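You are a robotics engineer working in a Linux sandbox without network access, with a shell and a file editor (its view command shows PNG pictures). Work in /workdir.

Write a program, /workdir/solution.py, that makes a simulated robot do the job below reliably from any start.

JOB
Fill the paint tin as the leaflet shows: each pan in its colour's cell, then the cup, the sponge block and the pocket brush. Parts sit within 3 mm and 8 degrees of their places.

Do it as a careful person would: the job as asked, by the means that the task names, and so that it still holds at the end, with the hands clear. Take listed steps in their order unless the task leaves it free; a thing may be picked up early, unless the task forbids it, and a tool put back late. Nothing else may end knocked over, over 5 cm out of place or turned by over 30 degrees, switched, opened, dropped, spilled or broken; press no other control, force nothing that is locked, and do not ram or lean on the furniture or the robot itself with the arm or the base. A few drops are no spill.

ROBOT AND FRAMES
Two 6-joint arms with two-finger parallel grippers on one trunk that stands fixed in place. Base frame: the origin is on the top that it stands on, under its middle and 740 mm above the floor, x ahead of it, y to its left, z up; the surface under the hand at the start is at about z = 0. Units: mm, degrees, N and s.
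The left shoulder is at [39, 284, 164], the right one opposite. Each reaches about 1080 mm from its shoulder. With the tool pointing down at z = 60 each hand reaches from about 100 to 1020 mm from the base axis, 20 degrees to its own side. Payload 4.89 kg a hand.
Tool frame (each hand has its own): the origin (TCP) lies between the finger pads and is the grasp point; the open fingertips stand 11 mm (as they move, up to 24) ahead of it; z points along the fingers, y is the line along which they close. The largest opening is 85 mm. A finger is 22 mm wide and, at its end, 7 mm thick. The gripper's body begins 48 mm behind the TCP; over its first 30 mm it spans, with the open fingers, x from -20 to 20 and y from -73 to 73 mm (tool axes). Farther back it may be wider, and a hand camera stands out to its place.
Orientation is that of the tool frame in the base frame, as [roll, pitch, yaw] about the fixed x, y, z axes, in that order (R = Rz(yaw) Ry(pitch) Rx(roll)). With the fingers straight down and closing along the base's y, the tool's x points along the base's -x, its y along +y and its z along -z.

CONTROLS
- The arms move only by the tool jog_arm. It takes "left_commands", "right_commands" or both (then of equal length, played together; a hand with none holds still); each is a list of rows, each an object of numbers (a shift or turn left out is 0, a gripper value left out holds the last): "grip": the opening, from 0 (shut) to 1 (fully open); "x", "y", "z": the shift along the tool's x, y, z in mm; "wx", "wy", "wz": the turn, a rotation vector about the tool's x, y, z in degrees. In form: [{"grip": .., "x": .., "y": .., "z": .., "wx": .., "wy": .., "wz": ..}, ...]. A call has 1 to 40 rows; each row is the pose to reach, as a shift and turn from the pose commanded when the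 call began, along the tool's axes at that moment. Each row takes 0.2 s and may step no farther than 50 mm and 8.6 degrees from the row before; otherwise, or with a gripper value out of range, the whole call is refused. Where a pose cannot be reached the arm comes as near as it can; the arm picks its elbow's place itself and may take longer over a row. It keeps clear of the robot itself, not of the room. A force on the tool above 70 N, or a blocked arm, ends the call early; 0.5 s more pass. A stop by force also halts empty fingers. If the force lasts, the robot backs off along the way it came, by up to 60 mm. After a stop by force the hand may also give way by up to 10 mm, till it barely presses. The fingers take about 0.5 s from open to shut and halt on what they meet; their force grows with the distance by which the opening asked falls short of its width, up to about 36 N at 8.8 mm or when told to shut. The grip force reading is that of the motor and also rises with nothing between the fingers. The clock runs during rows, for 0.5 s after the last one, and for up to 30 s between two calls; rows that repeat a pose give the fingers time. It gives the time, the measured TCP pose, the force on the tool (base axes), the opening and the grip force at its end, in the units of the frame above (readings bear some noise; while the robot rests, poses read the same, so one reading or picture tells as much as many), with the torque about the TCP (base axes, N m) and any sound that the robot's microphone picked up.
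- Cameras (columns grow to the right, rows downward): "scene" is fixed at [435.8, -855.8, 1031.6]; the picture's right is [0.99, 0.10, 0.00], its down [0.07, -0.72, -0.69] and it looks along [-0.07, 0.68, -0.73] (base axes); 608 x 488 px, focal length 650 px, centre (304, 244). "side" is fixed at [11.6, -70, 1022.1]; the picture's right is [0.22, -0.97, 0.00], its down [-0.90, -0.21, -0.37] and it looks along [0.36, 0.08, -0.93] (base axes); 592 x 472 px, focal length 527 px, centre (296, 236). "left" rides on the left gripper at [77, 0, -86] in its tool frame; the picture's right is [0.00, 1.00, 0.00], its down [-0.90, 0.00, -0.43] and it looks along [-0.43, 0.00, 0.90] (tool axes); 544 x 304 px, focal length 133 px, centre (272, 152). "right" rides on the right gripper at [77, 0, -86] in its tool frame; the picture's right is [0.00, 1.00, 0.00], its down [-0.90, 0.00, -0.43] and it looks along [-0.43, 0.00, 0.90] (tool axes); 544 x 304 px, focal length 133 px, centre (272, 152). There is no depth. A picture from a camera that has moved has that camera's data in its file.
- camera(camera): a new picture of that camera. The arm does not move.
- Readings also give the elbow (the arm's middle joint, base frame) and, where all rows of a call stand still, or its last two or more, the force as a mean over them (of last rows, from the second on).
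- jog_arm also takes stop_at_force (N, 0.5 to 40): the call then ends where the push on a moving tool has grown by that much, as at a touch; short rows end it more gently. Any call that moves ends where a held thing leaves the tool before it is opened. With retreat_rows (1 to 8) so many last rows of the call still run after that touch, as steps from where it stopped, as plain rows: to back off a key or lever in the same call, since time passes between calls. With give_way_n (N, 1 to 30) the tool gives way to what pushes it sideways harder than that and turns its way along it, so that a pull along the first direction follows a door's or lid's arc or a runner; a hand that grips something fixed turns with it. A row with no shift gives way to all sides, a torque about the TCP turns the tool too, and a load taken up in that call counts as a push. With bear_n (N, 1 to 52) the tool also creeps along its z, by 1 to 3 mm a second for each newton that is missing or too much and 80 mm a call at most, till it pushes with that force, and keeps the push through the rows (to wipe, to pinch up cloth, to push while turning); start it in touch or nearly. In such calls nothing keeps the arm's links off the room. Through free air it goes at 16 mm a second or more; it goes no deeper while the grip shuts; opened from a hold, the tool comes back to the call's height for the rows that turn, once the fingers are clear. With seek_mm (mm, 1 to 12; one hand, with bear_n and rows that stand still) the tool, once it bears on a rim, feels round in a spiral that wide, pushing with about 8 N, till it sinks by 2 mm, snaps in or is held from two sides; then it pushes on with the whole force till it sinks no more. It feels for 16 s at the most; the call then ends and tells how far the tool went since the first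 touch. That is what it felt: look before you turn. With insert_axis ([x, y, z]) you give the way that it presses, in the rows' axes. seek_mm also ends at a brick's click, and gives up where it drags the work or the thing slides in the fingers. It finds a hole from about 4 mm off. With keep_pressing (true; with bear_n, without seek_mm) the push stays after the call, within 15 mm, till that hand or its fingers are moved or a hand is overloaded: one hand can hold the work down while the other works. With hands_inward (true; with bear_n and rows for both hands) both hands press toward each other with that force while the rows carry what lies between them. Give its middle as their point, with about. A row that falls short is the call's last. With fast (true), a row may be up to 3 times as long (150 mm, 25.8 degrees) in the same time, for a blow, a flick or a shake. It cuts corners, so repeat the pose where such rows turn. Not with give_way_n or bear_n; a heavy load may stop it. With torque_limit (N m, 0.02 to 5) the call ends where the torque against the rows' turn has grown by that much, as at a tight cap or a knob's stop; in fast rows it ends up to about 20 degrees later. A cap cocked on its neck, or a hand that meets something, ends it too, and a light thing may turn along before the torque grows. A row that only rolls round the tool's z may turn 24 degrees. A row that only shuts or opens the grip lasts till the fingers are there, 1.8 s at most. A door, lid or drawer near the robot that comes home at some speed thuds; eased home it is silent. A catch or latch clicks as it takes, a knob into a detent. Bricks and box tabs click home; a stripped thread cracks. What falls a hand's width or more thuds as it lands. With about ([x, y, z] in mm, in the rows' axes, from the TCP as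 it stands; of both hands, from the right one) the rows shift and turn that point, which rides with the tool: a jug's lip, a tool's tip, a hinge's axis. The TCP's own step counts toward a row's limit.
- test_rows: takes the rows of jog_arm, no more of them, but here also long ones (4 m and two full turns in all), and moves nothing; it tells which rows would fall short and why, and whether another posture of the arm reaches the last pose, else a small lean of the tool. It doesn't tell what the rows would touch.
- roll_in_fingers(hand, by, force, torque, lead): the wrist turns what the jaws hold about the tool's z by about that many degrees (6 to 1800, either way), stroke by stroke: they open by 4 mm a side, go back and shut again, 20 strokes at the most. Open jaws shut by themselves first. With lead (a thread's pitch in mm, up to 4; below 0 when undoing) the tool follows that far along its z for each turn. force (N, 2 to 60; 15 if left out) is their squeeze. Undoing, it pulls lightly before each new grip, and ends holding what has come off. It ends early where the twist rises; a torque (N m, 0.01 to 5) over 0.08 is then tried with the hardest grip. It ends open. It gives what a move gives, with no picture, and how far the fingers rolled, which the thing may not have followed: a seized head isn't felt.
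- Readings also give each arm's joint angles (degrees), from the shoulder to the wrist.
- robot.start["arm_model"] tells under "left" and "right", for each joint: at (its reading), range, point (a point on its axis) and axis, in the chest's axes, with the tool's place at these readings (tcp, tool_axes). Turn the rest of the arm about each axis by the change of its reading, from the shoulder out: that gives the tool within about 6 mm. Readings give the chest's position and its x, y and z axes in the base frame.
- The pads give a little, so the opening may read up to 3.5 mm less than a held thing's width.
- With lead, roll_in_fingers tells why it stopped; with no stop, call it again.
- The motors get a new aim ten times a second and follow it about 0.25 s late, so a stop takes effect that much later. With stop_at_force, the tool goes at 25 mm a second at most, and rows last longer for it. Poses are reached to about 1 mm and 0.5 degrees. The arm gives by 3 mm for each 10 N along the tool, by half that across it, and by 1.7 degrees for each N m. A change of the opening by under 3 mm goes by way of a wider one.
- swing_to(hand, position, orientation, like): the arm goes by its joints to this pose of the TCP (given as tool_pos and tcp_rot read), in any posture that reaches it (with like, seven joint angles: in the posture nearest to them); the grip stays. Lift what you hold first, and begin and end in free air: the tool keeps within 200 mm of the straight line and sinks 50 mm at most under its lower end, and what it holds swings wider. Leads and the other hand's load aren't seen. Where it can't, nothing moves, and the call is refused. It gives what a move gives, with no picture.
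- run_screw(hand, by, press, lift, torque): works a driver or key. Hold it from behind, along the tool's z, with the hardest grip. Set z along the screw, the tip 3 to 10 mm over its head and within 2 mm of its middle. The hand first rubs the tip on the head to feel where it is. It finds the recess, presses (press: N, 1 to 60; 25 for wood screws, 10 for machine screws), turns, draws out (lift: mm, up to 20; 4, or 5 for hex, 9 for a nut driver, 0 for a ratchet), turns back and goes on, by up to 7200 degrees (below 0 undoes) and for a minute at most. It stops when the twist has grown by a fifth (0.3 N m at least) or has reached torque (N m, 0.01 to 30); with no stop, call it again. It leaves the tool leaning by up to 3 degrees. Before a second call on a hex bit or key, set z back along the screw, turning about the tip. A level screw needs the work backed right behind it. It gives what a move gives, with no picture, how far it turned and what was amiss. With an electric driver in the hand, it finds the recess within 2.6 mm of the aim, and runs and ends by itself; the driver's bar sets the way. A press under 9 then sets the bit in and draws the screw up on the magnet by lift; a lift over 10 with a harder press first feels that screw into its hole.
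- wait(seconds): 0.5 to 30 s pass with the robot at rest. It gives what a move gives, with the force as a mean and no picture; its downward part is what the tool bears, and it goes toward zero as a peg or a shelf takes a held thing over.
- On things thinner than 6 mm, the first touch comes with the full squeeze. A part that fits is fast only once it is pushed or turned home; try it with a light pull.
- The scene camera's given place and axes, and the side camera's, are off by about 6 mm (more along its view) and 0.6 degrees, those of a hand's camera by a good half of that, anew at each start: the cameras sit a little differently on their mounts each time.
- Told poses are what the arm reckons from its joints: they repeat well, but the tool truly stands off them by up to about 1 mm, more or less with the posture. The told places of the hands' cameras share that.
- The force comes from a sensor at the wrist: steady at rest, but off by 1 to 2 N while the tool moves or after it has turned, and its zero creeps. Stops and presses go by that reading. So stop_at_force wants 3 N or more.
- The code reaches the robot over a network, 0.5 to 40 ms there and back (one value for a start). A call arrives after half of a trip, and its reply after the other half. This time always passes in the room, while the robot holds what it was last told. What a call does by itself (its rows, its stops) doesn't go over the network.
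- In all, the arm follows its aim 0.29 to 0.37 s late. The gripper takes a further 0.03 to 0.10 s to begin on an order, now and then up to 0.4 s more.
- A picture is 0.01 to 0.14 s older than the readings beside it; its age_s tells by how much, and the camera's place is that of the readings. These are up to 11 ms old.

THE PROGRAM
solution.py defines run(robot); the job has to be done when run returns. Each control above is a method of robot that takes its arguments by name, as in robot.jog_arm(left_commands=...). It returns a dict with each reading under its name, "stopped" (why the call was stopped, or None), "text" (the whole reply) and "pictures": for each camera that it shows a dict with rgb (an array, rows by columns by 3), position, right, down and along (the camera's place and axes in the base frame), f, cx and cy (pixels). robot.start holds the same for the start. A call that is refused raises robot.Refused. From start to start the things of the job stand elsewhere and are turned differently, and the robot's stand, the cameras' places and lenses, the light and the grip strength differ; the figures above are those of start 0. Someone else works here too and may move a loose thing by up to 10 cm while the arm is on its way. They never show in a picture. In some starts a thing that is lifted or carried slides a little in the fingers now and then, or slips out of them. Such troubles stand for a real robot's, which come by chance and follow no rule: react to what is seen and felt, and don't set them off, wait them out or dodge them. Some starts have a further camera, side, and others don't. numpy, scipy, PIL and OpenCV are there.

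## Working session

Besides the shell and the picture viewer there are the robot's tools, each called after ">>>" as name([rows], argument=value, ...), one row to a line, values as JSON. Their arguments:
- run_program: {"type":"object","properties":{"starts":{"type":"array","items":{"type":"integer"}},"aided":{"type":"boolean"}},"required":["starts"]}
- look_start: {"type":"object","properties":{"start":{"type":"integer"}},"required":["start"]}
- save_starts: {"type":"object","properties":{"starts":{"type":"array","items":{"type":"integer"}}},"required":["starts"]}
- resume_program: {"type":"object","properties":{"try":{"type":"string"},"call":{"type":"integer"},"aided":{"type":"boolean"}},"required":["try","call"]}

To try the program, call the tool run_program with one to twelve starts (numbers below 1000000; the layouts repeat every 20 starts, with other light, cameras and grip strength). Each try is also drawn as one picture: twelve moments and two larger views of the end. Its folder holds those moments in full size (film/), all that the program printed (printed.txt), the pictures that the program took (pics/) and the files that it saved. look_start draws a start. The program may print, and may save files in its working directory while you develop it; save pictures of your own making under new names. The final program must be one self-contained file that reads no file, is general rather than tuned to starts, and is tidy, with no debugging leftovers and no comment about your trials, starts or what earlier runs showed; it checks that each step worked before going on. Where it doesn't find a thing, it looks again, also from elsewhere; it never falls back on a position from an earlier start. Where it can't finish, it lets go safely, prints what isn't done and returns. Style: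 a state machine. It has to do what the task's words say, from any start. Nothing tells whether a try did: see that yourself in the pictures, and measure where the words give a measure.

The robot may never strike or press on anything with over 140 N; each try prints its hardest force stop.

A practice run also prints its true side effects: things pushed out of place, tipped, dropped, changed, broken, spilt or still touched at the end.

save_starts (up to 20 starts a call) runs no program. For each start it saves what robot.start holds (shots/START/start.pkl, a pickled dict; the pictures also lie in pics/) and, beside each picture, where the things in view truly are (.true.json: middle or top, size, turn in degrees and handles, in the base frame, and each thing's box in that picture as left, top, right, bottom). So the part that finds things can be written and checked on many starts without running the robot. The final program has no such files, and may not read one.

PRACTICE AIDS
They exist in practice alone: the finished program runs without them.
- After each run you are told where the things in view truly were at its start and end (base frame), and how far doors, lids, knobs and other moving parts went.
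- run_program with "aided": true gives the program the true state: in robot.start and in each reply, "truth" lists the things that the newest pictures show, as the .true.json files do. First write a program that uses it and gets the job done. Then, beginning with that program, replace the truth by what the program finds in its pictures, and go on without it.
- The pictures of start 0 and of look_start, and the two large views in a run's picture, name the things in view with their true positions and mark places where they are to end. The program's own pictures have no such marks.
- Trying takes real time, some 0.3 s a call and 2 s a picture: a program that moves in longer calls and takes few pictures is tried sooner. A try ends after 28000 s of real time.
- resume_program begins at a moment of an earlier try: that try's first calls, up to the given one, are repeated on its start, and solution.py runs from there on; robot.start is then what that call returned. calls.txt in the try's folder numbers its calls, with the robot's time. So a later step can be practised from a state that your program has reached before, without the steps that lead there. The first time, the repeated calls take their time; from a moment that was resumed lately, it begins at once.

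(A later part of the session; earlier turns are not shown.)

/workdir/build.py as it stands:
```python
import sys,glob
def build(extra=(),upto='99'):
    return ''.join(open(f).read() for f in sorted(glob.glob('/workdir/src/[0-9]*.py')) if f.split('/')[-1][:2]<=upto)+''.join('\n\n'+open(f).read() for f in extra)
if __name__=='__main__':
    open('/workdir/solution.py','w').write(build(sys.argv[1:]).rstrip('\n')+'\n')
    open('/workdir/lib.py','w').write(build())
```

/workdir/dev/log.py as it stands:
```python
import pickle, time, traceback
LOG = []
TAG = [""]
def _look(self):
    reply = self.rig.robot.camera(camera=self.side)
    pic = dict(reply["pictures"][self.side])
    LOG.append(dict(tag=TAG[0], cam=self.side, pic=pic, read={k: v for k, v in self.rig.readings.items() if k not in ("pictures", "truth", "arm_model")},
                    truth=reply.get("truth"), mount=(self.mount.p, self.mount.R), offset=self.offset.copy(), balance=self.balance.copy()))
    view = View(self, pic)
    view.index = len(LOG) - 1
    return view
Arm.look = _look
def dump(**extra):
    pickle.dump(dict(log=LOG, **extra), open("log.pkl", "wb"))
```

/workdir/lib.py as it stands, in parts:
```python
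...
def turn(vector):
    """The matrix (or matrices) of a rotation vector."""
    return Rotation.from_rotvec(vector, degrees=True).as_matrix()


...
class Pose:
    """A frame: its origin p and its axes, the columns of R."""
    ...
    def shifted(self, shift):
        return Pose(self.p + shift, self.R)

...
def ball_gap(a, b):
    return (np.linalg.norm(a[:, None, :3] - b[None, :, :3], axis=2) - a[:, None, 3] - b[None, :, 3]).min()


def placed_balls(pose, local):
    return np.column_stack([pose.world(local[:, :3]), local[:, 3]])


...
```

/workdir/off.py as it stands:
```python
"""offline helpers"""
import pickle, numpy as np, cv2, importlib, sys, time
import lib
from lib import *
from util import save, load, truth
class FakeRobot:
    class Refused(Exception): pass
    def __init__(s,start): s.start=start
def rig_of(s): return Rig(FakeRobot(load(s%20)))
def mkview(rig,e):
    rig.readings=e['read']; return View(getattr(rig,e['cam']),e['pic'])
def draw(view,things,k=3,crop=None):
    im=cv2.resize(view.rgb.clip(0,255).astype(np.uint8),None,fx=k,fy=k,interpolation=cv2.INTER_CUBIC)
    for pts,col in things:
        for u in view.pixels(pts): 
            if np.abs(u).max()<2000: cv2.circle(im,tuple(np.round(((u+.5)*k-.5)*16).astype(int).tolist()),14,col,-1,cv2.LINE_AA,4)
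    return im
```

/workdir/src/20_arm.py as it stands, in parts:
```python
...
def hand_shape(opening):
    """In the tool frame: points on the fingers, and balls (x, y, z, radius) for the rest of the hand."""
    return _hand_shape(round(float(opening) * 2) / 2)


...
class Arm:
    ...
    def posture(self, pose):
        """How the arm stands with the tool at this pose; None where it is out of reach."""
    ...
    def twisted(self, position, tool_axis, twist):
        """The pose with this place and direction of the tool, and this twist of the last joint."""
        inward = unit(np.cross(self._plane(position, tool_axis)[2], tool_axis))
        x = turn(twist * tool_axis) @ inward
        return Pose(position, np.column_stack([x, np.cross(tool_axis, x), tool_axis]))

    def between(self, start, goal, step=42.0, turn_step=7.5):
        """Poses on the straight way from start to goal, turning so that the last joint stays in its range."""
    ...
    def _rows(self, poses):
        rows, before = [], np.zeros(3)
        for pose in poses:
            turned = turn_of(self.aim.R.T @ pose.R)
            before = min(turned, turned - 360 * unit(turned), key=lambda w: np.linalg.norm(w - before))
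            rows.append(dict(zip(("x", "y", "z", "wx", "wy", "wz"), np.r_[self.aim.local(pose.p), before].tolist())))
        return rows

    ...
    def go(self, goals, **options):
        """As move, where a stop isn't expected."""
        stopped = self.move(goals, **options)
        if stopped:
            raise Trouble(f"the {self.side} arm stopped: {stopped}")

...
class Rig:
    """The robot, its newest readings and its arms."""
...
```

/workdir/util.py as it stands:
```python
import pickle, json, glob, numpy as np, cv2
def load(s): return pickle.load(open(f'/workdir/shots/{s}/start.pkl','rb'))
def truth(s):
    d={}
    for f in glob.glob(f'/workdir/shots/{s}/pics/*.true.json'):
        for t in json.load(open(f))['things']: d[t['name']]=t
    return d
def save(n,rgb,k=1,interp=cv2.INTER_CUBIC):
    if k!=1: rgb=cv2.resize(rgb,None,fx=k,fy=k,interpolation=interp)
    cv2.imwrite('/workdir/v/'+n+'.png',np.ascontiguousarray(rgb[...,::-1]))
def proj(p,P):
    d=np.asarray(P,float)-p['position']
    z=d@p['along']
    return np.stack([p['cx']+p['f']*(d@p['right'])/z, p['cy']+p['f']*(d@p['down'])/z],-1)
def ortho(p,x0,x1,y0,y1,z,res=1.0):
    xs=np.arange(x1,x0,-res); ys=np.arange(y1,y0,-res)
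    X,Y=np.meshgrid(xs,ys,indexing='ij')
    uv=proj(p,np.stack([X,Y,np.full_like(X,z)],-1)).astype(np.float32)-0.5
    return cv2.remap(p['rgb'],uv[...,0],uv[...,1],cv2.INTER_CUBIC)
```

>>> run_program(starts=[1,4,5,7,8,10,12,13,14], aided=true)

```text
start 1: the program ran to its end; ended at 125 s after 151 calls; force stops 0; side effects: none; picture: runs/009_start1/film.png
truly, at the start (base frame, mm): white paint pan middle [268.0, -170.0, 17.0], turned -120.0 degrees; yellow paint pan middle [479.0, 282.0, 17.0], turned -174.0 degrees; orange paint pan middle [193.0, -161.0, 10.0], turned 10.0 degrees; red paint pan middle [359.0, 140.0, 17.0], turned -8.0 degrees; pink paint pan middle [491.0, -358.0, 17.0], turned -24.0 degrees; purple paint pan middle [531.0, 277.0, 8.0], turned -126.0 degrees; blue paint pan middle [431.0, -198.0, 17.0], turned -2.0 degrees; teal paint pan middle [393.0, 189.0, 17.0], turned -32.0 degrees; green paint pan middle [239.0, -241.0, 17.0], turned 12.0 degrees; brown paint pan middle [426.0, 399.0, 8.0], turned 143.0 degrees; grey paint pan middle [493.0, -238.0, 17.0], turned -38.0 degrees; black paint pan middle [317.0, 165.0, 17.0], turned -63.0 degrees; small water cup middle [350.0, -301.0, 20.0], turned -21.0 degrees; sponge block middle [338.0, -194.0, 18.0], turned 120.0 degrees; pocket brush middle [390.0, 309.0, 23.0], turned 90.0 degrees; leaflet middle [621.0, 24.0, 133.0], turned -87.0 degrees
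truly, at the end (base frame, mm): white paint pan middle [268.0, -170.0, 17.0], turned -120.0 degrees; yellow paint pan middle [479.0, 282.0, 17.0], turned -174.0 degrees; orange paint pan middle [193.0, -161.0, 10.0], turned 10.0 degrees; red paint pan middle [359.0, 140.0, 17.0], turned -8.0 degrees; pink paint pan middle [491.0, -358.0, 17.0], turned -24.0 degrees; purple paint pan middle [531.0, 277.0, 8.0], turned -126.0 degrees; blue paint pan middle [431.0, -198.0, 17.0], turned -2.0 degrees; teal paint pan middle [393.0, 189.0, 17.0], turned -32.0 degrees; green paint pan middle [239.0, -241.0, 17.0], turned 12.0 degrees; brown paint pan middle [426.0, 399.0, 8.0], turned 143.0 degrees; grey paint pan middle [493.0, -238.0, 17.0], turned -38.0 degrees; black paint pan middle [317.0, 165.0, 17.0], turned -63.0 degrees; small water cup middle [350.0, -301.0, 20.0], turned -21.0 degrees; sponge block middle [338.0, -194.0, 18.0], turned 120.0 degrees; pocket brush middle [390.0, 309.0, 23.0], turned 90.0 degrees; leaflet middle [621.0, 24.0, 133.0], turned -87.0 degrees
truly, parts that move: paint tin lid turns from 0 (shut) to 180 (open) degrees: 180 at the start, 180 to 180 on the way, 180 at the end
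tin [293.4   4.2   0. ] [0. 0. 0.] leaflet [526.5  24.1   0. ] [ 0.  -0.   2.4]
right [2.9145e+02 1.4000e-01 0.0000e+00] [ 0.    0.   -0.01] [-1.11 -3.89  1.55] [-0.2  -0.01 -0.13] [0. 0. 0.]
   unreachable right [ 285. -437.  129.] [  0.   0. -60.] 13 right hand would fall short: row 4, 5, 6, 7, 8, 9, 10, 11, 12, 13 (row 4: the arm would meet the robot's body; short by 18.0 mm and 4.0 degrees; another posture of the arm reaches the last pose)
   unreachable right [ 285. -437.  129.] [  0.   0. -60.] 13 right hand would fall short: row 6, 7, 8, 9, 10, 11, 12, 13 (row 6: the arm would meet the robot's body; short by 12.0 mm and 3.0 degrees; another posture of the arm reaches the last pose)
left [2.9145e+02 1.4000e-01 0.0000e+00] [ 0.    0.   -0.01] [ 2.52 -4.35  5.24] [ 0.1  -0.09  0.04] [ 1.57 -0.31  0.  ]
leaflet [622.3  25.5   0. ] [-0.  -0.   2.7] [621.0, 24.0, 133.0] -87.0
cpu 3.034971142 time 124.7

start 4: the program ran to its end; ended at 129 s after 146 calls; force stops 0; side effects: none; picture: runs/009_start4/film.png
truly, at the start (base frame, mm): white paint pan middle [205.0, -56.0, 17.0], turned -45.0 degrees; yellow paint pan middle [221.0, 319.0, 17.0], turned -179.0 degrees; orange paint pan middle [497.0, -208.0, 8.0], turned 13.0 degrees; red paint pan middle [196.0, 381.0, 17.0], turned -152.0 degrees; pink paint pan middle [318.0, -306.0, 8.0], turned 175.0 degrees; purple paint pan middle [397.0, 321.0, 17.0], turned -94.0 degrees; blue paint pan middle [275.0, -268.0, 14.0], turned 146.0 degrees; teal paint pan middle [445.0, 476.0, 8.0], turned 174.0 degrees; green paint pan middle [211.0, -208.0, 17.0], turned 24.0 degrees; brown paint pan middle [333.0, 515.0, 8.0], turned -58.0 degrees; grey paint pan middle [281.0, -59.0, 17.0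], turned -146.0 degrees; black paint pan middle [374.0, 273.0, 17.0], turned 36.0 degrees; small water cup middle [369.0, -95.0, 20.0], turned 165.0 degrees; sponge block middle [333.0, -235.0, 18.0], turned 76.0 degrees; pocket brush middle [340.0, 409.0, 23.0], turned 90.0 degrees; leaflet middle [558.0, 140.0, 133.0], turned -90.0 degrees
truly, at the end (base frame, mm): white paint pan middle [205.0, -56.0, 17.0], turned -45.0 degrees; yellow paint pan middle [221.0, 319.0, 17.0], turned -179.0 degrees; orange paint pan middle [497.0, -208.0, 8.0], turned 13.0 degrees; red paint pan middle [196.0, 381.0, 17.0], turned -152.0 degrees; pink paint pan middle [318.0, -306.0, 8.0], turned 175.0 degrees; purple paint pan middle [397.0, 321.0, 17.0], turned -94.0 degrees; blue paint pan middle [275.0, -268.0, 14.0], turned 146.0 degrees; teal paint pan middle [445.0, 476.0, 8.0], turned 174.0 degrees; green paint pan middle [211.0, -208.0, 17.0], turned 24.0 degrees; brown paint pan middle [333.0, 515.0, 8.0], turned -58.0 degrees; grey paint pan middle [281.0, -59.0, 17.0], turned -146.0 degrees; black paint pan middle [374.0, 273.0, 17.0], turned 36.0 degrees; small water cup middle [369.0, -95.0, 20.0], turned 165.0 degrees; sponge block middle [333.0, -235.0, 18.0], turned 76.0 degrees; pocket brush middle [340.0, 409.0, 23.0], turned 90.0 degrees; leaflet middle [558.0, 140.0, 133.0], turned -90.0 degrees
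truly, parts that move: paint tin lid turns from 0 (shut) to 180 (open) degrees: 180 at the start, 180 to 180 on the way, 180 at the end
tin [245.5 103.1   0. ] [0. 0. 0.] leaflet [464.9 140.5   0. ] [ 0. -0.  0.]
right [240.99 100.76   0.  ] [0. 0. 0.] [-0.45 -1.08  0.71] [ 0.14 -0.21 -0.32] [0. 0. 0.]
   unreachable right [ 235. -336.  129.] [  0.   0. -60.] 12 right hand would fall short: row 8, 9, 10, 11, 12 (row 8: the arm would meet the robot's body; short by 15.0 mm and 4.0 degrees; another posture of the arm reaches the last pose)
left [240.99 100.76   0.  ] [0. 0. 0.] [ 4.92 -1.18 -5.63] [ 0.06 -0.23 -0.02] [0.45 1.31 0.  ]
   no view close:red paint pan left [126. 381. 160.]
leaflet [560.1 135.6   0. ] [ 0. -0. -1.] [558.0, 140.0, 133.0] -90.0
cpu 3.047881338 time 128.5

start 5: the program ran to its end; ended at 120 s after 171 calls; force stops 0; side effects: none; picture: runs/009_start5/film.png
truly, at the start (base frame, mm): white paint pan middle [284.0, -330.0, 10.0], turned -62.0 degrees; yellow paint pan middle [258.0, 344.0, 17.0], turned 71.0 degrees; orange paint pan middle [559.0, -220.0, 8.0], turned 23.0 degrees; red paint pan middle [456.0, 294.0, 17.0], turned 73.0 degrees; pink paint pan middle [243.0, -112.0, 17.0], turned 134.0 degrees; purple paint pan middle [340.0, 400.0, 17.0], turned -98.0 degrees; blue paint pan middle [210.0, -200.0, 15.0], turned -69.0 degrees; teal paint pan middle [292.0, 266.0, 17.0], turned 135.0 degrees; green paint pan middle [408.0, -388.0, 8.0], turned 134.0 degrees; brown paint pan middle [276.0, 187.0, 17.0], turned -175.0 degrees; grey paint pan middle [401.0, -210.0, 17.0], turned -78.0 degrees; black paint pan middle [310.0, 316.0, 17.0], turned 100.0 degrees; small water cup middle [468.0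, -181.0, 20.0], turned 32.0 degrees; sponge block middle [490.0, -100.0, 18.0], turned -150.0 degrees; pocket brush middle [390.0, 359.0, 23.0], turned 90.0 degrees; leaflet middle [630.0, 41.0, 133.0], turned -89.0 degrees
truly, at the end (base frame, mm): white paint pan middle [284.0, -330.0, 10.0], turned -62.0 degrees; yellow paint pan middle [258.0, 344.0, 17.0], turned 71.0 degrees; orange paint pan middle [559.0, -220.0, 8.0], turned 23.0 degrees; red paint pan middle [456.0, 294.0, 17.0], turned 73.0 degrees; pink paint pan middle [243.0, -112.0, 17.0], turned 134.0 degrees; purple paint pan middle [340.0, 400.0, 17.0], turned -98.0 degrees; blue paint pan middle [210.0, -200.0, 15.0], turned -69.0 degrees; teal paint pan middle [292.0, 266.0, 17.0], turned 135.0 degrees; green paint pan middle [408.0, -388.0, 8.0], turned 134.0 degrees; brown paint pan middle [276.0, 187.0, 17.0], turned -175.0 degrees; grey paint pan middle [401.0, -210.0, 17.0], turned -78.0 degrees; black paint pan middle [310.0, 316.0, 17.0], turned 100.0 degrees; small water cup middle [468.0, -181.0, 20.0], turned 32.0 degrees; sponge block middle [490.0, -100.0, 18.0], turned -150.0 degrees; pocket brush middle [390.0, 359.0, 23.0], turned 90.0 degrees; leaflet middle [630.0, 41.0, 133.0], turned -89.0 degrees
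truly, parts that move: paint tin lid turns from 0 (shut) to 180 (open) degrees: 180 at the start, 180 to 180 on the way, 180 at the end
the tool tu
   unreachable left [246. 343. 129.] [ -0.  -0. -90.] 9 left hand would fall short: row 6, 7, 8, 9 (row 6: the arm would meet the robot's body; short by 13.0 mm and 5.0 degrees; no clear posture reaches the last pose from here; it does with the tool turned
   unreachable left [246. 343. 129.] [ -0.  -0. -90.] 11 left hand would fall short: row 11 (row 11: the arm would meet the robot's body; short by 36.0 mm and 0.0 degrees; no clear posture reaches the last pose from here; it does with the tool turned by [0.
   unreachable left [246. 343. 129.] [ -0.  -0. -90.] 9 left hand would fall short: row 6, 7, 8, 9 (row 6: the arm would meet the robot's body; short by 13.0 mm and 5.0 degrees; no clear posture reaches the last pose from here; it does with the tool turned
   unreachable left [246. 343. 129.] [ -0.  -0. -90.] 13 left hand would fall short: row 13 (row 13: the arm would meet the robot's body; short by 36.0 mm and 0.0 degrees; no clear posture reaches the last pose from here; it does with the tool turned by [0.
   unreachable left [246. 343. 129.] [ -0.  -0. -90.] 9 left hand would fall short: row 6, 7, 8, 9 (row 6: the arm would meet the robot's body; short by 13.0 mm and 5.0 degrees; no clear posture reaches the last pose from here; it does with the tool turned
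   unreachable left [246. 343. 129.] [ -0.  -0. -90.] 17 left hand would fall short: row 17 (row 17: the arm would meet the robot's body; short by 36.0 mm and 0.0 degrees; no clear posture reaches the last pose from here; it does with the tool turned by [0.
   unreachable left [246. 343. 129.] [ -0.  -0. -90.] 9 left hand would fall short: row 6, 7, 8, 9 (row 6: the arm would meet the robot's body; short by 13.0 mm and 5.0 degrees; no clear posture reaches the last pose from here; it does with the tool turned
   unreachable left [246. 343. 129.] [ -0.  -0. -90.] 21 left hand would fall short: row 21 (row 21: the arm would meet the robot's body; short by 37.0 mm and 0.0 degrees; no clear posture reaches the last pose from here; it does with the tool turned by [0.
   unreachable left [246. 343. 129.] [ -0.  -0. -90.] 9 left hand would fall short: row 6, 7, 8, 9 (row 6: the arm would meet the robot's body; short by 13.0 mm and 5.0 degrees; no clear posture reaches the last pose from here; it does with the tool turned
   trouble no clear way for the left arm [246. 343. 129.] [ -0.  -0. -90.]
leaflet [628.7  40.3  -0. ] [0.  0.  0.5] [630.0, 41.0, 133.0] -89.0
cpu 3.214960152 time 119.5

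start 7: the program ran to its end; ended at 138 s after 176 calls; force stops 0; side effects: none; picture: runs/009_start7/film.png
truly, at the start (base frame, mm): white paint pan middle [193.0, -371.0, 17.0], turned 132.0 degrees; yellow paint pan middle [484.0, 170.0, 8.0], turned -26.0 degrees; orange paint pan middle [192.0, -316.0, 17.0], turned 110.0 degrees; red paint pan middle [365.0, 257.0, 17.0], turned 70.0 degrees; pink paint pan middle [243.0, -421.0, 17.0], turned 121.0 degrees; purple paint pan middle [464.0, -110.0, 10.0], turned 35.0 degrees; blue paint pan middle [305.0, -409.0, 17.0], turned 125.0 degrees; teal paint pan middle [323.0, 130.0, 17.0], turned 81.0 degrees; green paint pan middle [339.0, -472.0, 13.0], turned 137.0 degrees; brown paint pan middle [271.0, 298.0, 8.0], turned -27.0 degrees; grey paint pan middle [388.0, -514.0, 8.0], turned -106.0 degrees; black paint pan middle [181.0, 158.0, 17.0], turned 156.0 degrees; small water cup middle [200.0, -247.0, 20.0], turned -19.0 degrees; sponge block middle [261.0, -259.0, 18.0], turned -144.0 degrees; pocket brush middle [340.0, 209.0, 23.0], turned 90.0 degrees; leaflet middle [570.0, -100.0, 133.0], turned -90.0 degrees
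truly, at the end (base frame, mm): white paint pan middle [193.0, -371.0, 17.0], turned 132.0 degrees; yellow paint pan middle [484.0, 170.0, 8.0], turned -26.0 degrees; orange paint pan middle [192.0, -316.0, 17.0], turned 110.0 degrees; red paint pan middle [365.0, 257.0, 17.0], turned 70.0 degrees; pink paint pan middle [243.0, -421.0, 17.0], turned 121.0 degrees; purple paint pan middle [464.0, -110.0, 10.0], turned 35.0 degrees; blue paint pan middle [305.0, -409.0, 17.0], turned 125.0 degrees; teal paint pan middle [239.0, 123.0, 17.0], turned 76.0 degrees; green paint pan middle [339.0, -472.0, 13.0], turned 137.0 degrees; brown paint pan middle [271.0, 298.0, 8.0], turned -27.0 degrees; grey paint pan middle [388.0, -514.0, 8.0], turned -106.0 degrees; black paint pan middle [181.0, 158.0, 17.0], turned 156.0 degrees; small water cup middle [200.0, -247.0, 20.0], turned -19.0 degrees; sponge block middle [261.0, -259.0, 18.0], turned -144.0 degrees; pocket brush middle [340.0, 209.0, 23.0], turned 90.0 degrees; leaflet middle [570.0, -100.0, 133.0], turned -90.0 degrees
truly, parts that move: paint tin lid turns from 0 (shut) to 180 (open) degrees: 180 at the start, 180 to 180 on the way, 180 at the end
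2: the arm would meet the robot's body; short by 9.0 mm and 3.0 degrees; no clear posture reaches the last pose from here; it does with the tool turned by
   unreachable right [ 254. -369.   74.] [ 0.  0. 61.] 11 right hand would fall short: row 11 (row 11: the arm would meet the robot's body; short by 9.0 mm and 3.0 degrees; no clear posture reaches the last pose from here; it does with the tool turned by [-1
   unreachable right [ 254. -369.   74.] [ 0.  0. 61.] 13 right hand would fall short: row 12, 13 (row 12: the arm would meet the robot's body; short by 5.0 mm and 2.0 degrees; no clear posture reaches the last pose from here; it does with the tool turned by
   unreachable right [ 254. -369.   74.] [ 0.  0. 61.] 11 right hand would fall short: row 11 (row 11: the arm would meet the robot's body; short by 10.0 mm and 3.0 degrees; no clear posture reaches the last pose from here; it does with the tool turned by [-
   unreachable right [ 254. -369.   74.] [ 0.  0. 61.] 15 right hand would fall short: row 14, 15 (row 14: the arm would meet the robot's body; short by 18.0 mm and 0.0 degrees; no clear posture reaches the last pose from here; it does with the tool turned b
   trouble no clear way for the right arm [ 254. -369.   74.] [ 0.  0. 61.]
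   unreachable right [ 283. -397.   74.] [ 0.  0. 31.] 14 right hand would fall short: row 4, 5, 6, 7, 8, 9, 10, 11, 12, 13, 14 (row 4: the arm would meet the robot's body; short by 5.0 mm and 3.0 degrees; another posture of the arm reaches the last pose)
   unreachable right [ 283. -397.   74.] [ 0.  0. 31.] 14 right hand would fall short: row 4, 5, 6, 7, 8, 9, 10, 11, 12, 13, 14 (row 4: the arm would meet the robot's body; short by 5.0 mm and 3.0 degrees; another posture of the arm reaches the last pose)
   unreachable right [ 283. -397.   74.] [ 0.  0. 31.] 16 right hand would fall short: row 5, 6, 7, 8, 9, 10, 11, 12, 13, 14, 15, 16 (row 5: the arm would meet the robot's body; short by 8.0 mm and 5.0 degrees; another posture of the arm reaches the last pos
   unreachable right [ 283. -397.   74.] [ 0.  0. 31.] 14 right hand would fall short: row 4, 5, 6, 7, 8, 9, 10, 11, 12, 13, 14 (row 4: the arm would meet the robot's body; short by 5.0 mm and 3.0 degrees; another posture of the arm reaches the last pose)
left [240.46 -99.64   0.  ] [0.   0.   0.04] [-0.66  1.05  1.3 ] [0.1  0.25 0.23] [-0.03  0.05  0.  ]
leaflet [ 568.1 -100.4    0. ] [-0.  -0.  -0.2] [570.0, -100.0, 133.0] -90.0
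cpu 3.854541085 time 137.8

start 8: the program ran to its end; ended at 122 s after 171 calls; force stops 0; side effects: none; picture: runs/009_start8/film.png
truly, at the start (base frame, mm): white paint pan middle [492.0, -296.0, 17.0], turned 39.0 degrees; yellow paint pan middle [461.0, 437.0, 8.0], turned -163.0 degrees; orange paint pan middle [440.0, -203.0, 17.0], turned 159.0 degrees; red paint pan middle [430.0, 213.0, 17.0], turned 7.0 degrees; pink paint pan middle [292.0, -338.0, 8.0], turned 83.0 degrees; purple paint pan middle [493.0, 308.0, 17.0], turned 125.0 degrees; blue paint pan middle [402.0, -330.0, 10.0], turned -2.0 degrees; teal paint pan middle [426.0, 320.0, 17.0], turned 61.0 degrees; green paint pan middle [222.0, -102.0, 17.0], turned -160.0 degrees; brown paint pan middle [485.0, 357.0, 17.0], turned -80.0 degrees; grey paint pan middle [380.0, -164.0, 17.0], turned -105.0 degrees; black paint pan middle [248.0, 267.0, 17.0], turned 7.0 degrees; small water cup middle [235.0, -190.0, 20.0], turned 111.0 degrees; sponge block middle [506.0, -238.0, 14.0], turned 80.0 degrees; pocket brush middle [390.0, 359.0, 23.0], turned 90.0 degrees; leaflet middle [617.0, 50.0, 133.0], turned -93.0 degrees
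truly, at the end (base frame, mm): white paint pan middle [492.0, -296.0, 17.0], turned 39.0 degrees; yellow paint pan middle [461.0, 437.0, 8.0], turned -163.0 degrees; orange paint pan middle [440.0, -203.0, 17.0], turned 159.0 degrees; red paint pan middle [430.0, 213.0, 17.0], turned 7.0 degrees; pink paint pan middle [292.0, -338.0, 8.0], turned 83.0 degrees; purple paint pan middle [493.0, 308.0, 17.0], turned 125.0 degrees; blue paint pan middle [402.0, -330.0, 10.0], turned -2.0 degrees; teal paint pan middle [357.0, 314.0, 17.0], turned 67.0 degrees; green paint pan middle [222.0, -102.0, 17.0], turned -160.0 degrees; brown paint pan middle [485.0, 357.0, 17.0], turned -80.0 degrees; grey paint pan middle [380.0, -164.0, 17.0], turned -105.0 degrees; black paint pan middle [248.0, 267.0, 17.0], turned 7.0 degrees; small water cup middle [235.0, -190.0, 20.0], turned 111.0 degrees; sponge block middle [506.0, -238.0, 14.0], turned 80.0 degrees; pocket brush middle [390.0, 359.0, 23.0], turned 90.0 degrees; leaflet middle [617.0, 50.0, 133.0], turned -93.0 degrees
truly, parts that move: paint tin lid turns from 0 (shut) to 180 (open) degrees: 180 at the start, 180 to 180 on the way, 180 at the end
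ool turn
   unreachable left [246. 344. 129.] [  0.   0. -90.] 9 left hand would fall short: row 6, 7, 8, 9 (row 6: the arm would meet the robot's body; short by 8.0 mm and 3.0 degrees; no clear posture reaches the last pose from here; it does with the tool turned 
   unreachable left [246. 344. 129.] [  0.   0. -90.] 11 left hand would fall short: row 11 (row 11: the arm would meet the robot's body; short by 33.0 mm and 0.0 degrees; no clear posture reaches the last pose from here; it does with the tool turned by [0.
   unreachable left [246. 344. 129.] [  0.   0. -90.] 9 left hand would fall short: row 6, 7, 8, 9 (row 6: the arm would meet the robot's body; short by 8.0 mm and 3.0 degrees; no clear posture reaches the last pose from here; it does with the tool turned 
   unreachable left [246. 344. 129.] [  0.   0. -90.] 13 left hand would fall short: row 13 (row 13: the arm would meet the robot's body; short by 33.0 mm and 0.0 degrees; no clear posture reaches the last pose from here; it does with the tool turned by [0.
   unreachable left [246. 344. 129.] [  0.   0. -90.] 9 left hand would fall short: row 6, 7, 8, 9 (row 6: the arm would meet the robot's body; short by 8.0 mm and 3.0 degrees; no clear posture reaches the last pose from here; it does with the tool turned 
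   unreachable left [246. 344. 129.] [  0.   0. -90.] 17 left hand would fall short: row 17 (row 17: the arm would meet the robot's body; short by 32.0 mm and 0.0 degrees; no clear posture reaches the last pose from here; it does with the tool turned by [0.
   unreachable left [246. 344. 129.] [  0.   0. -90.] 9 left hand would fall short: row 6, 7, 8, 9 (row 6: the arm would meet the robot's body; short by 8.0 mm and 3.0 degrees; no clear posture reaches the last pose from here; it does with the tool turned 
   unreachable left [246. 344. 129.] [  0.   0. -90.] 21 left hand would fall short: row 21 (row 21: the arm would meet the robot's body; short by 32.0 mm and 0.0 degrees; no clear posture reaches the last pose from here; it does with the tool turned by [0.
   unreachable left [246. 344. 129.] [  0.   0. -90.] 9 left hand would fall short: row 6, 7, 8, 9 (row 6: the arm would meet the robot's body; short by 8.0 mm and 3.0 degrees; no clear posture reaches the last pose from here; it does with the tool turned 
   trouble no clear way for the left arm [246. 344. 129.] [  0.   0. -90.]
leaflet [615.5  50.6  -0. ] [ 0.  -0.  -2.6] [617.0, 50.0, 133.0] -93.0
cpu 3.210080246 time 121.8

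start 10: the program ran to its end; ended at 123 s after 147 calls; force stops 0; side effects: none; picture: runs/009_start10/film.png
truly, at the start (base frame, mm): white paint pan middle [390.0, -346.0, 8.0], turned -41.0 degrees; yellow paint pan middle [331.0, 470.0, 8.0], turned -9.0 degrees; orange paint pan middle [209.0, -99.0, 15.0], turned -128.0 degrees; red paint pan middle [406.0, 430.0, 10.0], turned -162.0 degrees; pink paint pan middle [312.0, -87.0, 17.0], turned -99.0 degrees; purple paint pan middle [459.0, 403.0, 17.0], turned -133.0 degrees; blue paint pan middle [464.0, -105.0, 17.0], turned 161.0 degrees; teal paint pan middle [503.0, 336.0, 14.0], turned 134.0 degrees; green paint pan middle [262.0, -114.0, 17.0], turned 58.0 degrees; brown paint pan middle [278.0, 391.0, 17.0], turned 178.0 degrees; grey paint pan middle [233.0, -201.0, 17.0], turned -21.0 degrees; black paint pan middle [461.0, 182.0, 17.0], turned -111.0 degrees; small water cup middle [295.0, -292.0, 20.0], turned 175.0 degrees; sponge block middle [468.0, -327.0, 13.0], turned -173.0 degrees; pocket brush middle [390.0, 359.0, 23.0], turned 90.0 degrees; leaflet middle [629.0, 26.0, 133.0], turned -90.0 degrees
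truly, at the end (base frame, mm): white paint pan middle [390.0, -346.0, 8.0], turned -41.0 degrees; yellow paint pan middle [331.0, 470.0, 8.0], turned -9.0 degrees; orange paint pan middle [209.0, -99.0, 15.0], turned -128.0 degrees; red paint pan middle [406.0, 430.0, 10.0], turned -162.0 degrees; pink paint pan middle [312.0, -87.0, 17.0], turned -99.0 degrees; purple paint pan middle [459.0, 403.0, 17.0], turned -133.0 degrees; blue paint pan middle [464.0, -105.0, 17.0], turned 161.0 degrees; teal paint pan middle [503.0, 336.0, 14.0], turned 134.0 degrees; green paint pan middle [262.0, -114.0, 17.0], turned 58.0 degrees; brown paint pan middle [278.0, 391.0, 17.0], turned 178.0 degrees; grey paint pan middle [233.0, -201.0, 17.0], turned -21.0 degrees; black paint pan middle [461.0, 182.0, 17.0], turned -111.0 degrees; small water cup middle [295.0, -292.0, 20.0], turned 175.0 degrees; sponge block middle [468.0, -327.0, 13.0], turned -173.0 degrees; pocket brush middle [390.0, 359.0, 23.0], turned 90.0 degrees; leaflet middle [629.0, 26.0, 133.0], turned -90.0 degrees
truly, parts that move: paint tin lid turns from 0 (shut) to 180 (open) degrees: 180 at the start, 180 to 180 on the way, 180 at the end
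tin [291.8  49.8   0. ] [0. 0. 1.] leaflet [534.4  27.4   0. ] [ 0.  -0.   0.5]
right [291.15  48.91   0.  ] [0.   0.   0.47] [-0.38 -2.7   3.65] [ 0.19 -0.01  0.17] [0. 0. 0.]
left [291.15  48.91   0.  ] [0.   0.   0.47] [-2.1  -0.69  2.38] [ 0.03 -0.32  0.02] [ 0.62 -0.62  0.  ]
leaflet [628.7  27.5   0. ] [-0. -0.  0.] [629.0, 26.0, 133.0] -90.0
cpu 2.987655609 time 123.4

start 12: the program ran to its end; ended at 132 s after 169 calls; force stops 0; side effects: none; picture: runs/009_start12/film.png
truly, at the start (base frame, mm): white paint pan middle [304.0, -318.0, 17.0], turned 103.0 degrees; yellow paint pan middle [515.0, 258.0, 8.0], turned 85.0 degrees; orange paint pan middle [351.0, -303.0, 17.0], turned 113.0 degrees; red paint pan middle [404.0, 200.0, 17.0], turned 161.0 degrees; pink paint pan middle [229.0, -258.0, 17.0], turned 93.0 degrees; purple paint pan middle [199.0, 144.0, 17.0], turned 145.0 degrees; blue paint pan middle [441.0, -259.0, 17.0], turned -171.0 degrees; teal paint pan middle [475.0, 352.0, 8.0], turned -78.0 degrees; green paint pan middle [209.0, -335.0, 17.0], turned 1.0 degrees; brown paint pan middle [306.0, 355.0, 17.0], turned -58.0 degrees; grey paint pan middle [156.0, -207.0, 13.0], turned 92.0 degrees; black paint pan middle [188.0, 241.0, 17.0], turned 142.0 degrees; small water cup middle [529.0, -248.0, 11.0], turned -61.0 degrees; sponge block middle [401.0, -372.0, 14.0], turned 169.0 degrees; pocket brush middle [340.0, 309.0, 23.0], turned 90.0 degrees; leaflet middle [570.0, 0.0, 133.0], turned -90.0 degrees
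truly, at the end (base frame, mm): white paint pan middle [304.0, -318.0, 17.0], turned 103.0 degrees; yellow paint pan middle [515.0, 258.0, 8.0], turned 85.0 degrees; orange paint pan middle [351.0, -303.0, 17.0], turned 113.0 degrees; red paint pan middle [320.0, 219.0, 17.0], turned 164.0 degrees; pink paint pan middle [229.0, -258.0, 17.0], turned 93.0 degrees; purple paint pan middle [199.0, 144.0, 17.0], turned 145.0 degrees; blue paint pan middle [441.0, -259.0, 17.0], turned -171.0 degrees; teal paint pan middle [475.0, 352.0, 8.0], turned -78.0 degrees; green paint pan middle [209.0, -335.0, 17.0], turned 1.0 degrees; brown paint pan middle [306.0, 355.0, 17.0], turned -58.0 degrees; grey paint pan middle [156.0, -207.0, 13.0], turned 92.0 degrees; black paint pan middle [188.0, 241.0, 17.0], turned 142.0 degrees; small water cup middle [529.0, -248.0, 11.0], turned -61.0 degrees; sponge block middle [401.0, -372.0, 14.0], turned 169.0 degrees; pocket brush middle [340.0, 309.0, 23.0], turned 90.0 degrees; leaflet middle [570.0, 0.0, 133.0], turned -90.0 degrees
truly, parts that move: paint tin lid turns from 0 (shut) to 180 (open) degrees: 180 at the start, 180 to 180 on the way, 180 at the end
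lear posture reaches the last pose from here; it does with the tool turned by [0.0,
   unreachable right [ 197. -266.  129.] [  0.   0. -90.] 9 right hand would fall short: row 9 (row 9: the arm would meet the robot's body; short by 31.0 mm and 0.0 degrees; no clear posture reaches the last pose from here; it does with the tool turned by [0.0
   unreachable right [ 197. -266.  129.] [  0.   0. -90.] 5 right hand would fall short: row 5 (row 5: the arm would meet the robot's body; short by 9.0 mm and 4.0 degrees; no clear posture reaches the last pose from here; it does with the tool turned by [0.0,
   unreachable right [ 197. -266.  129.] [  0.   0. -90.] 13 right hand would fall short: row 13 (row 13: the arm would meet the robot's body; short by 31.0 mm and 0.0 degrees; no clear posture reaches the last pose from here; it does with the tool turned by [0
   unreachable right [ 197. -266.  129.] [  0.   0. -90.] 5 right hand would fall short: row 5 (row 5: the arm would meet the robot's body; short by 9.0 mm and 4.0 degrees; no clear posture reaches the last pose from here; it does with the tool turned by [0.0,
   unreachable right [ 197. -266.  129.] [  0.   0. -90.] 17 right hand would fall short: row 17 (row 17: the arm would meet the robot's body; short by 31.0 mm and 0.0 degrees; no clear posture reaches the last pose from here; it does with the tool turned by [0
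   unreachable right [ 197. -266.  129.] [  0.   0. -90.] 5 right hand would fall short: row 5 (row 5: the arm would meet the robot's body; short by 9.0 mm and 4.0 degrees; no clear posture reaches the last pose from here; it does with the tool turned by [0.0,
   trouble no clear way for the right arm [ 197. -266.  129.] [  0.   0. -90.]
   no view close:small water cup right [ 574. -194.  160.]
left [240.76   0.89   0.  ] [0.   0.   0.26] [-1.62  2.27  5.74] [-0.01  0.12 -0.35] [-0.59  1.51  0.  ]
   unreachable left [233. 304. 129.] [  0.   0. -60.] 13 left hand would fall short: row 12, 13 (row 12: the arm would meet the robot's body; short by 12.0 mm and 6.0 degrees; another posture of the arm reaches the last pose)
   unreachable left [233. 304. 129.] [  0.   0. -60.] 13 left hand would fall short: row 12, 13 (row 12: the arm would meet the robot's body; short by 12.0 mm and 6.0 degrees; another posture of the arm reaches the last pose)
   no view close:yellow paint pan left [539. 192. 160.]
leaflet [570.7   2.6   0. ] [ 0.  -0.   0.2] [570.0, 0.0, 133.0] -90.0
cpu 3.07858432 time 131.8

start 13: the program ran to its end; ended at 126 s after 171 calls; force stops 0; side effects: none; picture: runs/009_start13/film.png
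truly, at the start (base frame, mm): white paint pan middle [360.0, -110.0, 17.0], turned -74.0 degrees; yellow paint pan middle [480.0, 187.0, 17.0], turned 76.0 degrees; orange paint pan middle [402.0, -333.0, 8.0], turned 9.0 degrees; red paint pan middle [402.0, 263.0, 17.0], turned -156.0 degrees; pink paint pan middle [408.0, -246.0, 17.0], turned -161.0 degrees; purple paint pan middle [297.0, 362.0, 17.0], turned -65.0 degrees; blue paint pan middle [236.0, -125.0, 17.0], turned 61.0 degrees; teal paint pan middle [218.0, 196.0, 17.0], turned -117.0 degrees; green paint pan middle [510.0, -348.0, 8.0], turned 6.0 degrees; brown paint pan middle [311.0, 297.0, 17.0], turned -21.0 degrees; grey paint pan middle [518.0, -311.0, 10.0], turned -171.0 degrees; black paint pan middle [233.0, 318.0, 17.0], turned -111.0 degrees; small water cup middle [506.0, -233.0, 16.0], turned -38.0 degrees; sponge block middle [318.0, -265.0, 18.0], turned -34.0 degrees; pocket brush middle [390.0, 359.0, 23.0], turned 90.0 degrees; leaflet middle [620.0, 48.0, 133.0], turned -89.0 degrees
truly, at the end (base frame, mm): white paint pan middle [360.0, -110.0, 17.0], turned -74.0 degrees; yellow paint pan middle [480.0, 187.0, 17.0], turned 76.0 degrees; orange paint pan middle [402.0, -333.0, 8.0], turned 9.0 degrees; red paint pan middle [402.0, 263.0, 17.0], turned -156.0 degrees; pink paint pan middle [408.0, -246.0, 17.0], turned -161.0 degrees; purple paint pan middle [297.0, 362.0, 17.0], turned -65.0 degrees; blue paint pan middle [236.0, -125.0, 17.0], turned 61.0 degrees; teal paint pan middle [218.0, 196.0, 17.0], turned -117.0 degrees; green paint pan middle [510.0, -348.0, 8.0], turned 6.0 degrees; brown paint pan middle [311.0, 297.0, 17.0], turned -21.0 degrees; grey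 paint pan middle [518.0, -311.0, 10.0], turned -171.0 degrees; black paint pan middle [233.0, 318.0, 17.0], turned -111.0 degrees; small water cup middle [506.0, -233.0, 16.0], turned -38.0 degrees; sponge block middle [318.0, -265.0, 18.0], turned -34.0 degrees; pocket brush middle [390.0, 359.0, 23.0], turned 90.0 degrees; leaflet middle [620.0, 48.0, 133.0], turned -89.0 degrees
truly, parts that move: paint tin lid turns from 0 (shut) to 180 (open) degrees: 180 at the start, 180 to 180 on the way, 180 at the end
the tool tu
   unreachable left [247. 343. 129.] [ -0.  -0. -90.] 9 left hand would fall short: row 6, 7, 8, 9 (row 6: the arm would meet the robot's body; short by 12.0 mm and 5.0 degrees; no clear posture reaches the last pose from here; it does with the tool turned
   unreachable left [247. 343. 129.] [ -0.  -0. -90.] 11 left hand would fall short: row 11 (row 11: the arm would meet the robot's body; short by 35.0 mm and 0.0 degrees; no clear posture reaches the last pose from here; it does with the tool turned by [0.
   unreachable left [247. 343. 129.] [ -0.  -0. -90.] 9 left hand would fall short: row 6, 7, 8, 9 (row 6: the arm would meet the robot's body; short by 12.0 mm and 5.0 degrees; no clear posture reaches the last pose from here; it does with the tool turned
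   unreachable left [247. 343. 129.] [ -0.  -0. -90.] 13 left hand would fall short: row 13 (row 13: the arm would meet the robot's body; short by 35.0 mm and 0.0 degrees; no clear posture reaches the last pose from here; it does with the tool turned by [0.
   unreachable left [247. 343. 129.] [ -0.  -0. -90.] 9 left hand would fall short: row 6, 7, 8, 9 (row 6: the arm would meet the robot's body; short by 12.0 mm and 5.0 degrees; no clear posture reaches the last pose from here; it does with the tool turned
   unreachable left [247. 343. 129.] [ -0.  -0. -90.] 17 left hand would fall short: row 17 (row 17: the arm would meet the robot's body; short by 35.0 mm and 0.0 degrees; no clear posture reaches the last pose from here; it does with the tool turned by [0.
   unreachable left [247. 343. 129.] [ -0.  -0. -90.] 9 left hand would fall short: row 6, 7, 8, 9 (row 6: the arm would meet the robot's body; short by 12.0 mm and 5.0 degrees; no clear posture reaches the last pose from here; it does with the tool turned
   unreachable left [247. 343. 129.] [ -0.  -0. -90.] 21 left hand would fall short: row 21 (row 21: the arm would meet the robot's body; short by 35.0 mm and 0.0 degrees; no clear posture reaches the last pose from here; it does with the tool turned by [0.
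   unreachable left [247. 343. 129.] [ -0.  -0. -90.] 9 left hand would fall short: row 6, 7, 8, 9 (row 6: the arm would meet the robot's body; short by 12.0 mm and 5.0 degrees; no clear posture reaches the last pose from here; it does with the tool turned
   trouble no clear way for the left arm [247. 343. 129.] [ -0.  -0. -90.]
leaflet [617.8  46.9  -0. ] [0.  0.  0.8] [620.0, 48.0, 133.0] -89.0
cpu 4.543074707 time 125.9

start 14: the program ran to its end; ended at 127 s after 146 calls; force stops 0; side effects: none; picture: runs/009_start14/film.png
truly, at the start (base frame, mm): white paint pan middle [466.0, -132.0, 10.0], turned 89.0 degrees; yellow paint pan middle [315.0, 301.0, 17.0], turned 104.0 degrees; orange paint pan middle [367.0, -121.0, 17.0], turned 3.0 degrees; red paint pan middle [191.0, 249.0, 17.0], turned -16.0 degrees; pink paint pan middle [296.0, -141.0, 17.0], turned -75.0 degrees; purple paint pan middle [232.0, 402.0, 17.0], turned 37.0 degrees; blue paint pan middle [370.0, 231.0, 17.0], turned -39.0 degrees; teal paint pan middle [306.0, 490.0, 8.0], turned -157.0 degrees; green paint pan middle [173.0, -186.0, 17.0], turned -180.0 degrees; brown paint pan middle [281.0, 548.0, 8.0], turned 166.0 degrees; grey paint pan middle [297.0, -269.0, 13.0], turned -24.0 degrees; black paint pan middle [277.0, 372.0, 17.0], turned -78.0 degrees; small water cup middle [335.0, -69.0, 20.0], turned 134.0 degrees; sponge block middle [515.0, -198.0, 9.0], turned -134.0 degrees; pocket brush middle [340.0, 409.0, 23.0], turned 90.0 degrees; leaflet middle [570.0, 100.0, 133.0], turned -90.0 degrees
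truly, at the end (base frame, mm): white paint pan middle [466.0, -132.0, 10.0], turned 89.0 degrees; yellow paint pan middle [315.0, 301.0, 17.0], turned 104.0 degrees; orange paint pan middle [367.0, -121.0, 17.0], turned 3.0 degrees; red paint pan middle [191.0, 249.0, 17.0], turned -16.0 degrees; pink paint pan middle [296.0, -141.0, 17.0], turned -75.0 degrees; purple paint pan middle [232.0, 402.0, 17.0], turned 37.0 degrees; blue paint pan middle [370.0, 231.0, 17.0], turned -39.0 degrees; teal paint pan middle [306.0, 490.0, 8.0], turned -157.0 degrees; brown paint pan middle [281.0, 548.0, 8.0], turned 166.0 degrees; grey paint pan middle [297.0, -269.0, 13.0], turned -24.0 degrees; black paint pan middle [277.0, 372.0, 17.0], turned -78.0 degrees; small water cup middle [335.0, -69.0, 20.0], turned 134.0 degrees; sponge block middle [515.0, -198.0, 9.0], turned -134.0 degrees; pocket brush middle [340.0, 409.0, 23.0], turned 90.0 degrees; leaflet middle [570.0, 100.0, 133.0], turned -90.0 degrees; paint tin lid middle [369.0, 100.0, 13.0], turned to 180.0 degrees (shut 0.0, open 180.0)
truly, parts that move: paint tin lid turns from 0 (shut) to 180 (open) degrees: 180 at the start, 180 to 180 on the way, 180 at the end
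tin [242.3 102.9   0. ] [0. 0. 0.] leaflet [472.8 100.8   0. ] [ 0.  -0.   0.4]
right [241.46 100.94   0.  ] [ 0.    0.   -0.01] [1.53 2.4  1.57] [ 0.37 -0.38 -0.12] [0. 0. 0.]
   unreachable right [ 235. -336.  129.] [  0.   0. -60.] 12 right hand would fall short: row 8, 9, 10, 11, 12 (row 8: the arm would meet the robot's body; short by 12.0 mm and 3.0 degrees; another posture of the arm reaches the last pose)
left [241.46 100.94   0.  ] [ 0.    0.   -0.01] [-3.05  1.32  2.39] [ 0.06 -0.11  0.36] [1.22 0.66 0.  ]
   no view close:purple paint pan left [162. 402. 160.]
leaflet [569.  100.6  -0. ] [ 0.  -0.  -0.2] [570.0, 100.0, 133.0] -90.0
cpu 3.087893994 time 127.3
```

```bash
cd /workdir && cat > dev/selfcol.py <<'EOF'
import re
def run(robot):
    rig = Rig(robot)
    for arm in rig.arms:
        arm.go([arm.aim.shifted((400 - arm.aim.p[2]) * Z), arm.park], opening=50)
    out = []
    arm = rig.right
    d = turn(10 * Z) @ X
    for z, tw, lean in itertools.product((30, 74, 129, 200, 300), (0, 70, -70, 150), ((0, 0), (35, 0), (-35, 0), (0, 35), (0, -35))):
        ax = turn(lean[0] * np.cross(Z, d) + lean[1] * d) @ -Z
        rs = np.arange(520, 60, -16)
        poses = [arm.twisted(arm.base * (1, 1, 0) + r * d + z * Z, ax, tw) for r in rs]
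        pre = arm.between(arm.aim, poses[0], 200, 25)[:-1]
        try: txt = robot.test_rows(right_commands=arm._rows(pre + poses))["text"]
        except Exception as e: txt = "refused " + str(e)
        m = re.search(r"\(row (\d+): ([^;]*);", txt)
        k = int(m.group(1)) - 1 - len(pre) if m else None
        out.append((z, tw, lean, k, m.group(2) if m else txt[:60], [(p.p, p.R) for p in poses]))
    pickle.dump(out, open("self.pkl", "wb"))
EOF
python3 build.py dev/log.py dev/selfcol.py && python3 -c "import solution"
```

```text
(no output)
```

>>> run_program(starts=[0], aided=true)

```text
start 0: the program ran to its end; ended at 7 s after 102 calls; force stops 0; side effects: none; picture: runs/010_start0/film.png
truly, at the start (base frame, mm): white paint pan middle [509.0, -286.0, 12.0], turned 124.0 degrees; yellow paint pan middle [481.0, 400.0, 17.0], turned 124.0 degrees; orange paint pan middle [427.0, -333.0, 10.0], turned -53.0 degrees; red paint pan middle [528.0, 323.0, 8.0], turned -120.0 degrees; pink paint pan middle [412.0, -168.0, 17.0], turned -114.0 degrees; purple paint pan middle [392.0, 308.0, 17.0], turned 130.0 degrees; blue paint pan middle [481.0, -177.0, 17.0], turned 39.0 degrees; teal paint pan middle [246.0, 286.0, 17.0], turned -135.0 degrees; green paint pan middle [350.0, -127.0, 17.0], turned -19.0 degrees; brown paint pan middle [426.0, 433.0, 10.0], turned 105.0 degrees; grey paint pan middle [209.0, -204.0, 14.0], turned 91.0 degrees; black paint pan middle [209.0, 186.0, 14.0], turned 119.0 degrees; small water cup middle [307.0, -302.0, 20.0], turned 172.0 degrees; sponge block middle [455.0, -235.0, 18.0], turned 97.0 degrees; pocket brush middle [390.0, 359.0, 23.0], turned 90.0 degrees; leaflet middle [628.0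, 32.0, 133.0], turned -90.0 degrees
truly, at the end (base frame, mm): white paint pan middle [509.0, -286.0, 12.0], turned 124.0 degrees; yellow paint pan middle [481.0, 400.0, 17.0], turned 124.0 degrees; orange paint pan middle [427.0, -333.0, 10.0], turned -53.0 degrees; red paint pan middle [528.0, 323.0, 8.0], turned -120.0 degrees; pink paint pan middle [412.0, -168.0, 17.0], turned -114.0 degrees; purple paint pan middle [392.0, 308.0, 17.0], turned 130.0 degrees; blue paint pan middle [481.0, -177.0, 17.0], turned 39.0 degrees; teal paint pan middle [246.0, 286.0, 17.0], turned -135.0 degrees; green paint pan middle [350.0, -127.0, 17.0], turned -19.0 degrees; brown paint pan middle [426.0, 433.0, 10.0], turned 105.0 degrees; grey paint pan middle [209.0, -204.0, 14.0], turned 91.0 degrees; black paint pan middle [209.0, 186.0, 14.0], turned 119.0 degrees; small water cup middle [307.0, -302.0, 20.0], turned 172.0 degrees; sponge block middle [455.0, -235.0, 18.0], turned 97.0 degrees; pocket brush middle [390.0, 359.0, 23.0], turned 90.0 degrees; leaflet middle [628.0, 32.0, 133.0], turned -90.0 degrees
```

```bash
cd /workdir && cat > t3.py <<'EOF'
from off import *
import glob
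out=pickle.load(open(sorted(glob.glob('runs/*_start0/self.pkl'))[-1],'rb'))
rig=rig_of(0); arm=rig.right
print(set(o[4] for o in out))
def feats(p):
    po=arm.posture(p)
    if po is None: return None
    hand=placed_balls(p,hand_shape(50)[1]); 
    kn=po.wrist[4,:3]; 
    return np.round([np.hypot(*(p.p-arm.base)[:2]),np.linalg.norm(po.links[-1,:3]-arm.base),ball_gap(hand,po.stand),ball_gap(hand,po.links[:10]),ball_gap(hand,po.links[10:]),ball_gap(po.wrist,po.stand),ball_gap(po.wrist,po.links[:10]),ball_gap(po.links[10:],po.stand)]).astype(int).tolist()
print('r span h-stand h-upper h-fore w-stand w-upper fore-stand')
for z,tw,lean,k,why,poses in out:
    if tw in (0,150) and z in (30,129,300):
        print(z,tw,lean,k,None if k is None or k<0 else feats(Pose(*poses[k])))
EOF
python3 t3.py
```

```text
{'every row is in reach', "the arm would meet the robot's body"}
r span h-stand h-upper h-fore w-stand w-upper fore-stand
30 0 (0, 0) 18 [232, 140, 26, 34, 83, 20, 17, 21]
30 0 (35, 0) 25 [120, 178, -7, 16, 73, 60, 55, 61]
30 0 (-35, 0) 8 None
30 0 (0, 35) 19 [216, 179, -10, 4, 91, 60, 56, 61]
30 0 (0, -35) 19 None
30 150 (0, 0) 18 [232, 140, 75, 84, 83, 20, 17, 21]
30 150 (35, 0) 26 [104, 163, 29, 45, 73, 44, 43, 45]
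30 150 (-35, 0) 8 None
30 150 (0, 35) 20 [200, 169, 18, 30, 90, 49, 48, 50]
30 150 (0, -35) 19 None
129 0 (0, 0) 20 [200, 213, 6, 14, 83, 89, 86, 89]
129 0 (35, 0) 26 [104, 243, 15, 30, 73, 121, 116, 118]
129 0 (-35, 0) 10 [360, 145, 85, 98, 94, 22, 19, 25]
129 0 (0, 35) 20 [200, 248, 5, 16, 90, 126, 121, 122]
129 0 (0, -35) 23 [152, 175, -2, 45, 60, 51, 52, 53]
129 150 (0, 0) 22 None
129 150 (35, 0) 25 [120, 254, 14, 29, 73, 132, 124, 128]
129 150 (-35, 0) 10 [360, 145, 129, 139, 94, 22, 19, 25]
129 150 (0, 35) 20 [200, 248, 14, 32, 90, 126, 121, 122]
129 150 (0, -35) 25 None
300 0 (0, 0) 24 None
300 0 (35, 0) None None
300 0 (-35, 0) 16 None
300 0 (0, 35) None None
300 0 (0, -35) None None
300 150 (0, 0) 24 None
300 150 (35, 0) None None
300 150 (-35, 0) 16 None
300 150 (0, 35) None None
300 150 (0, -35) None None
```

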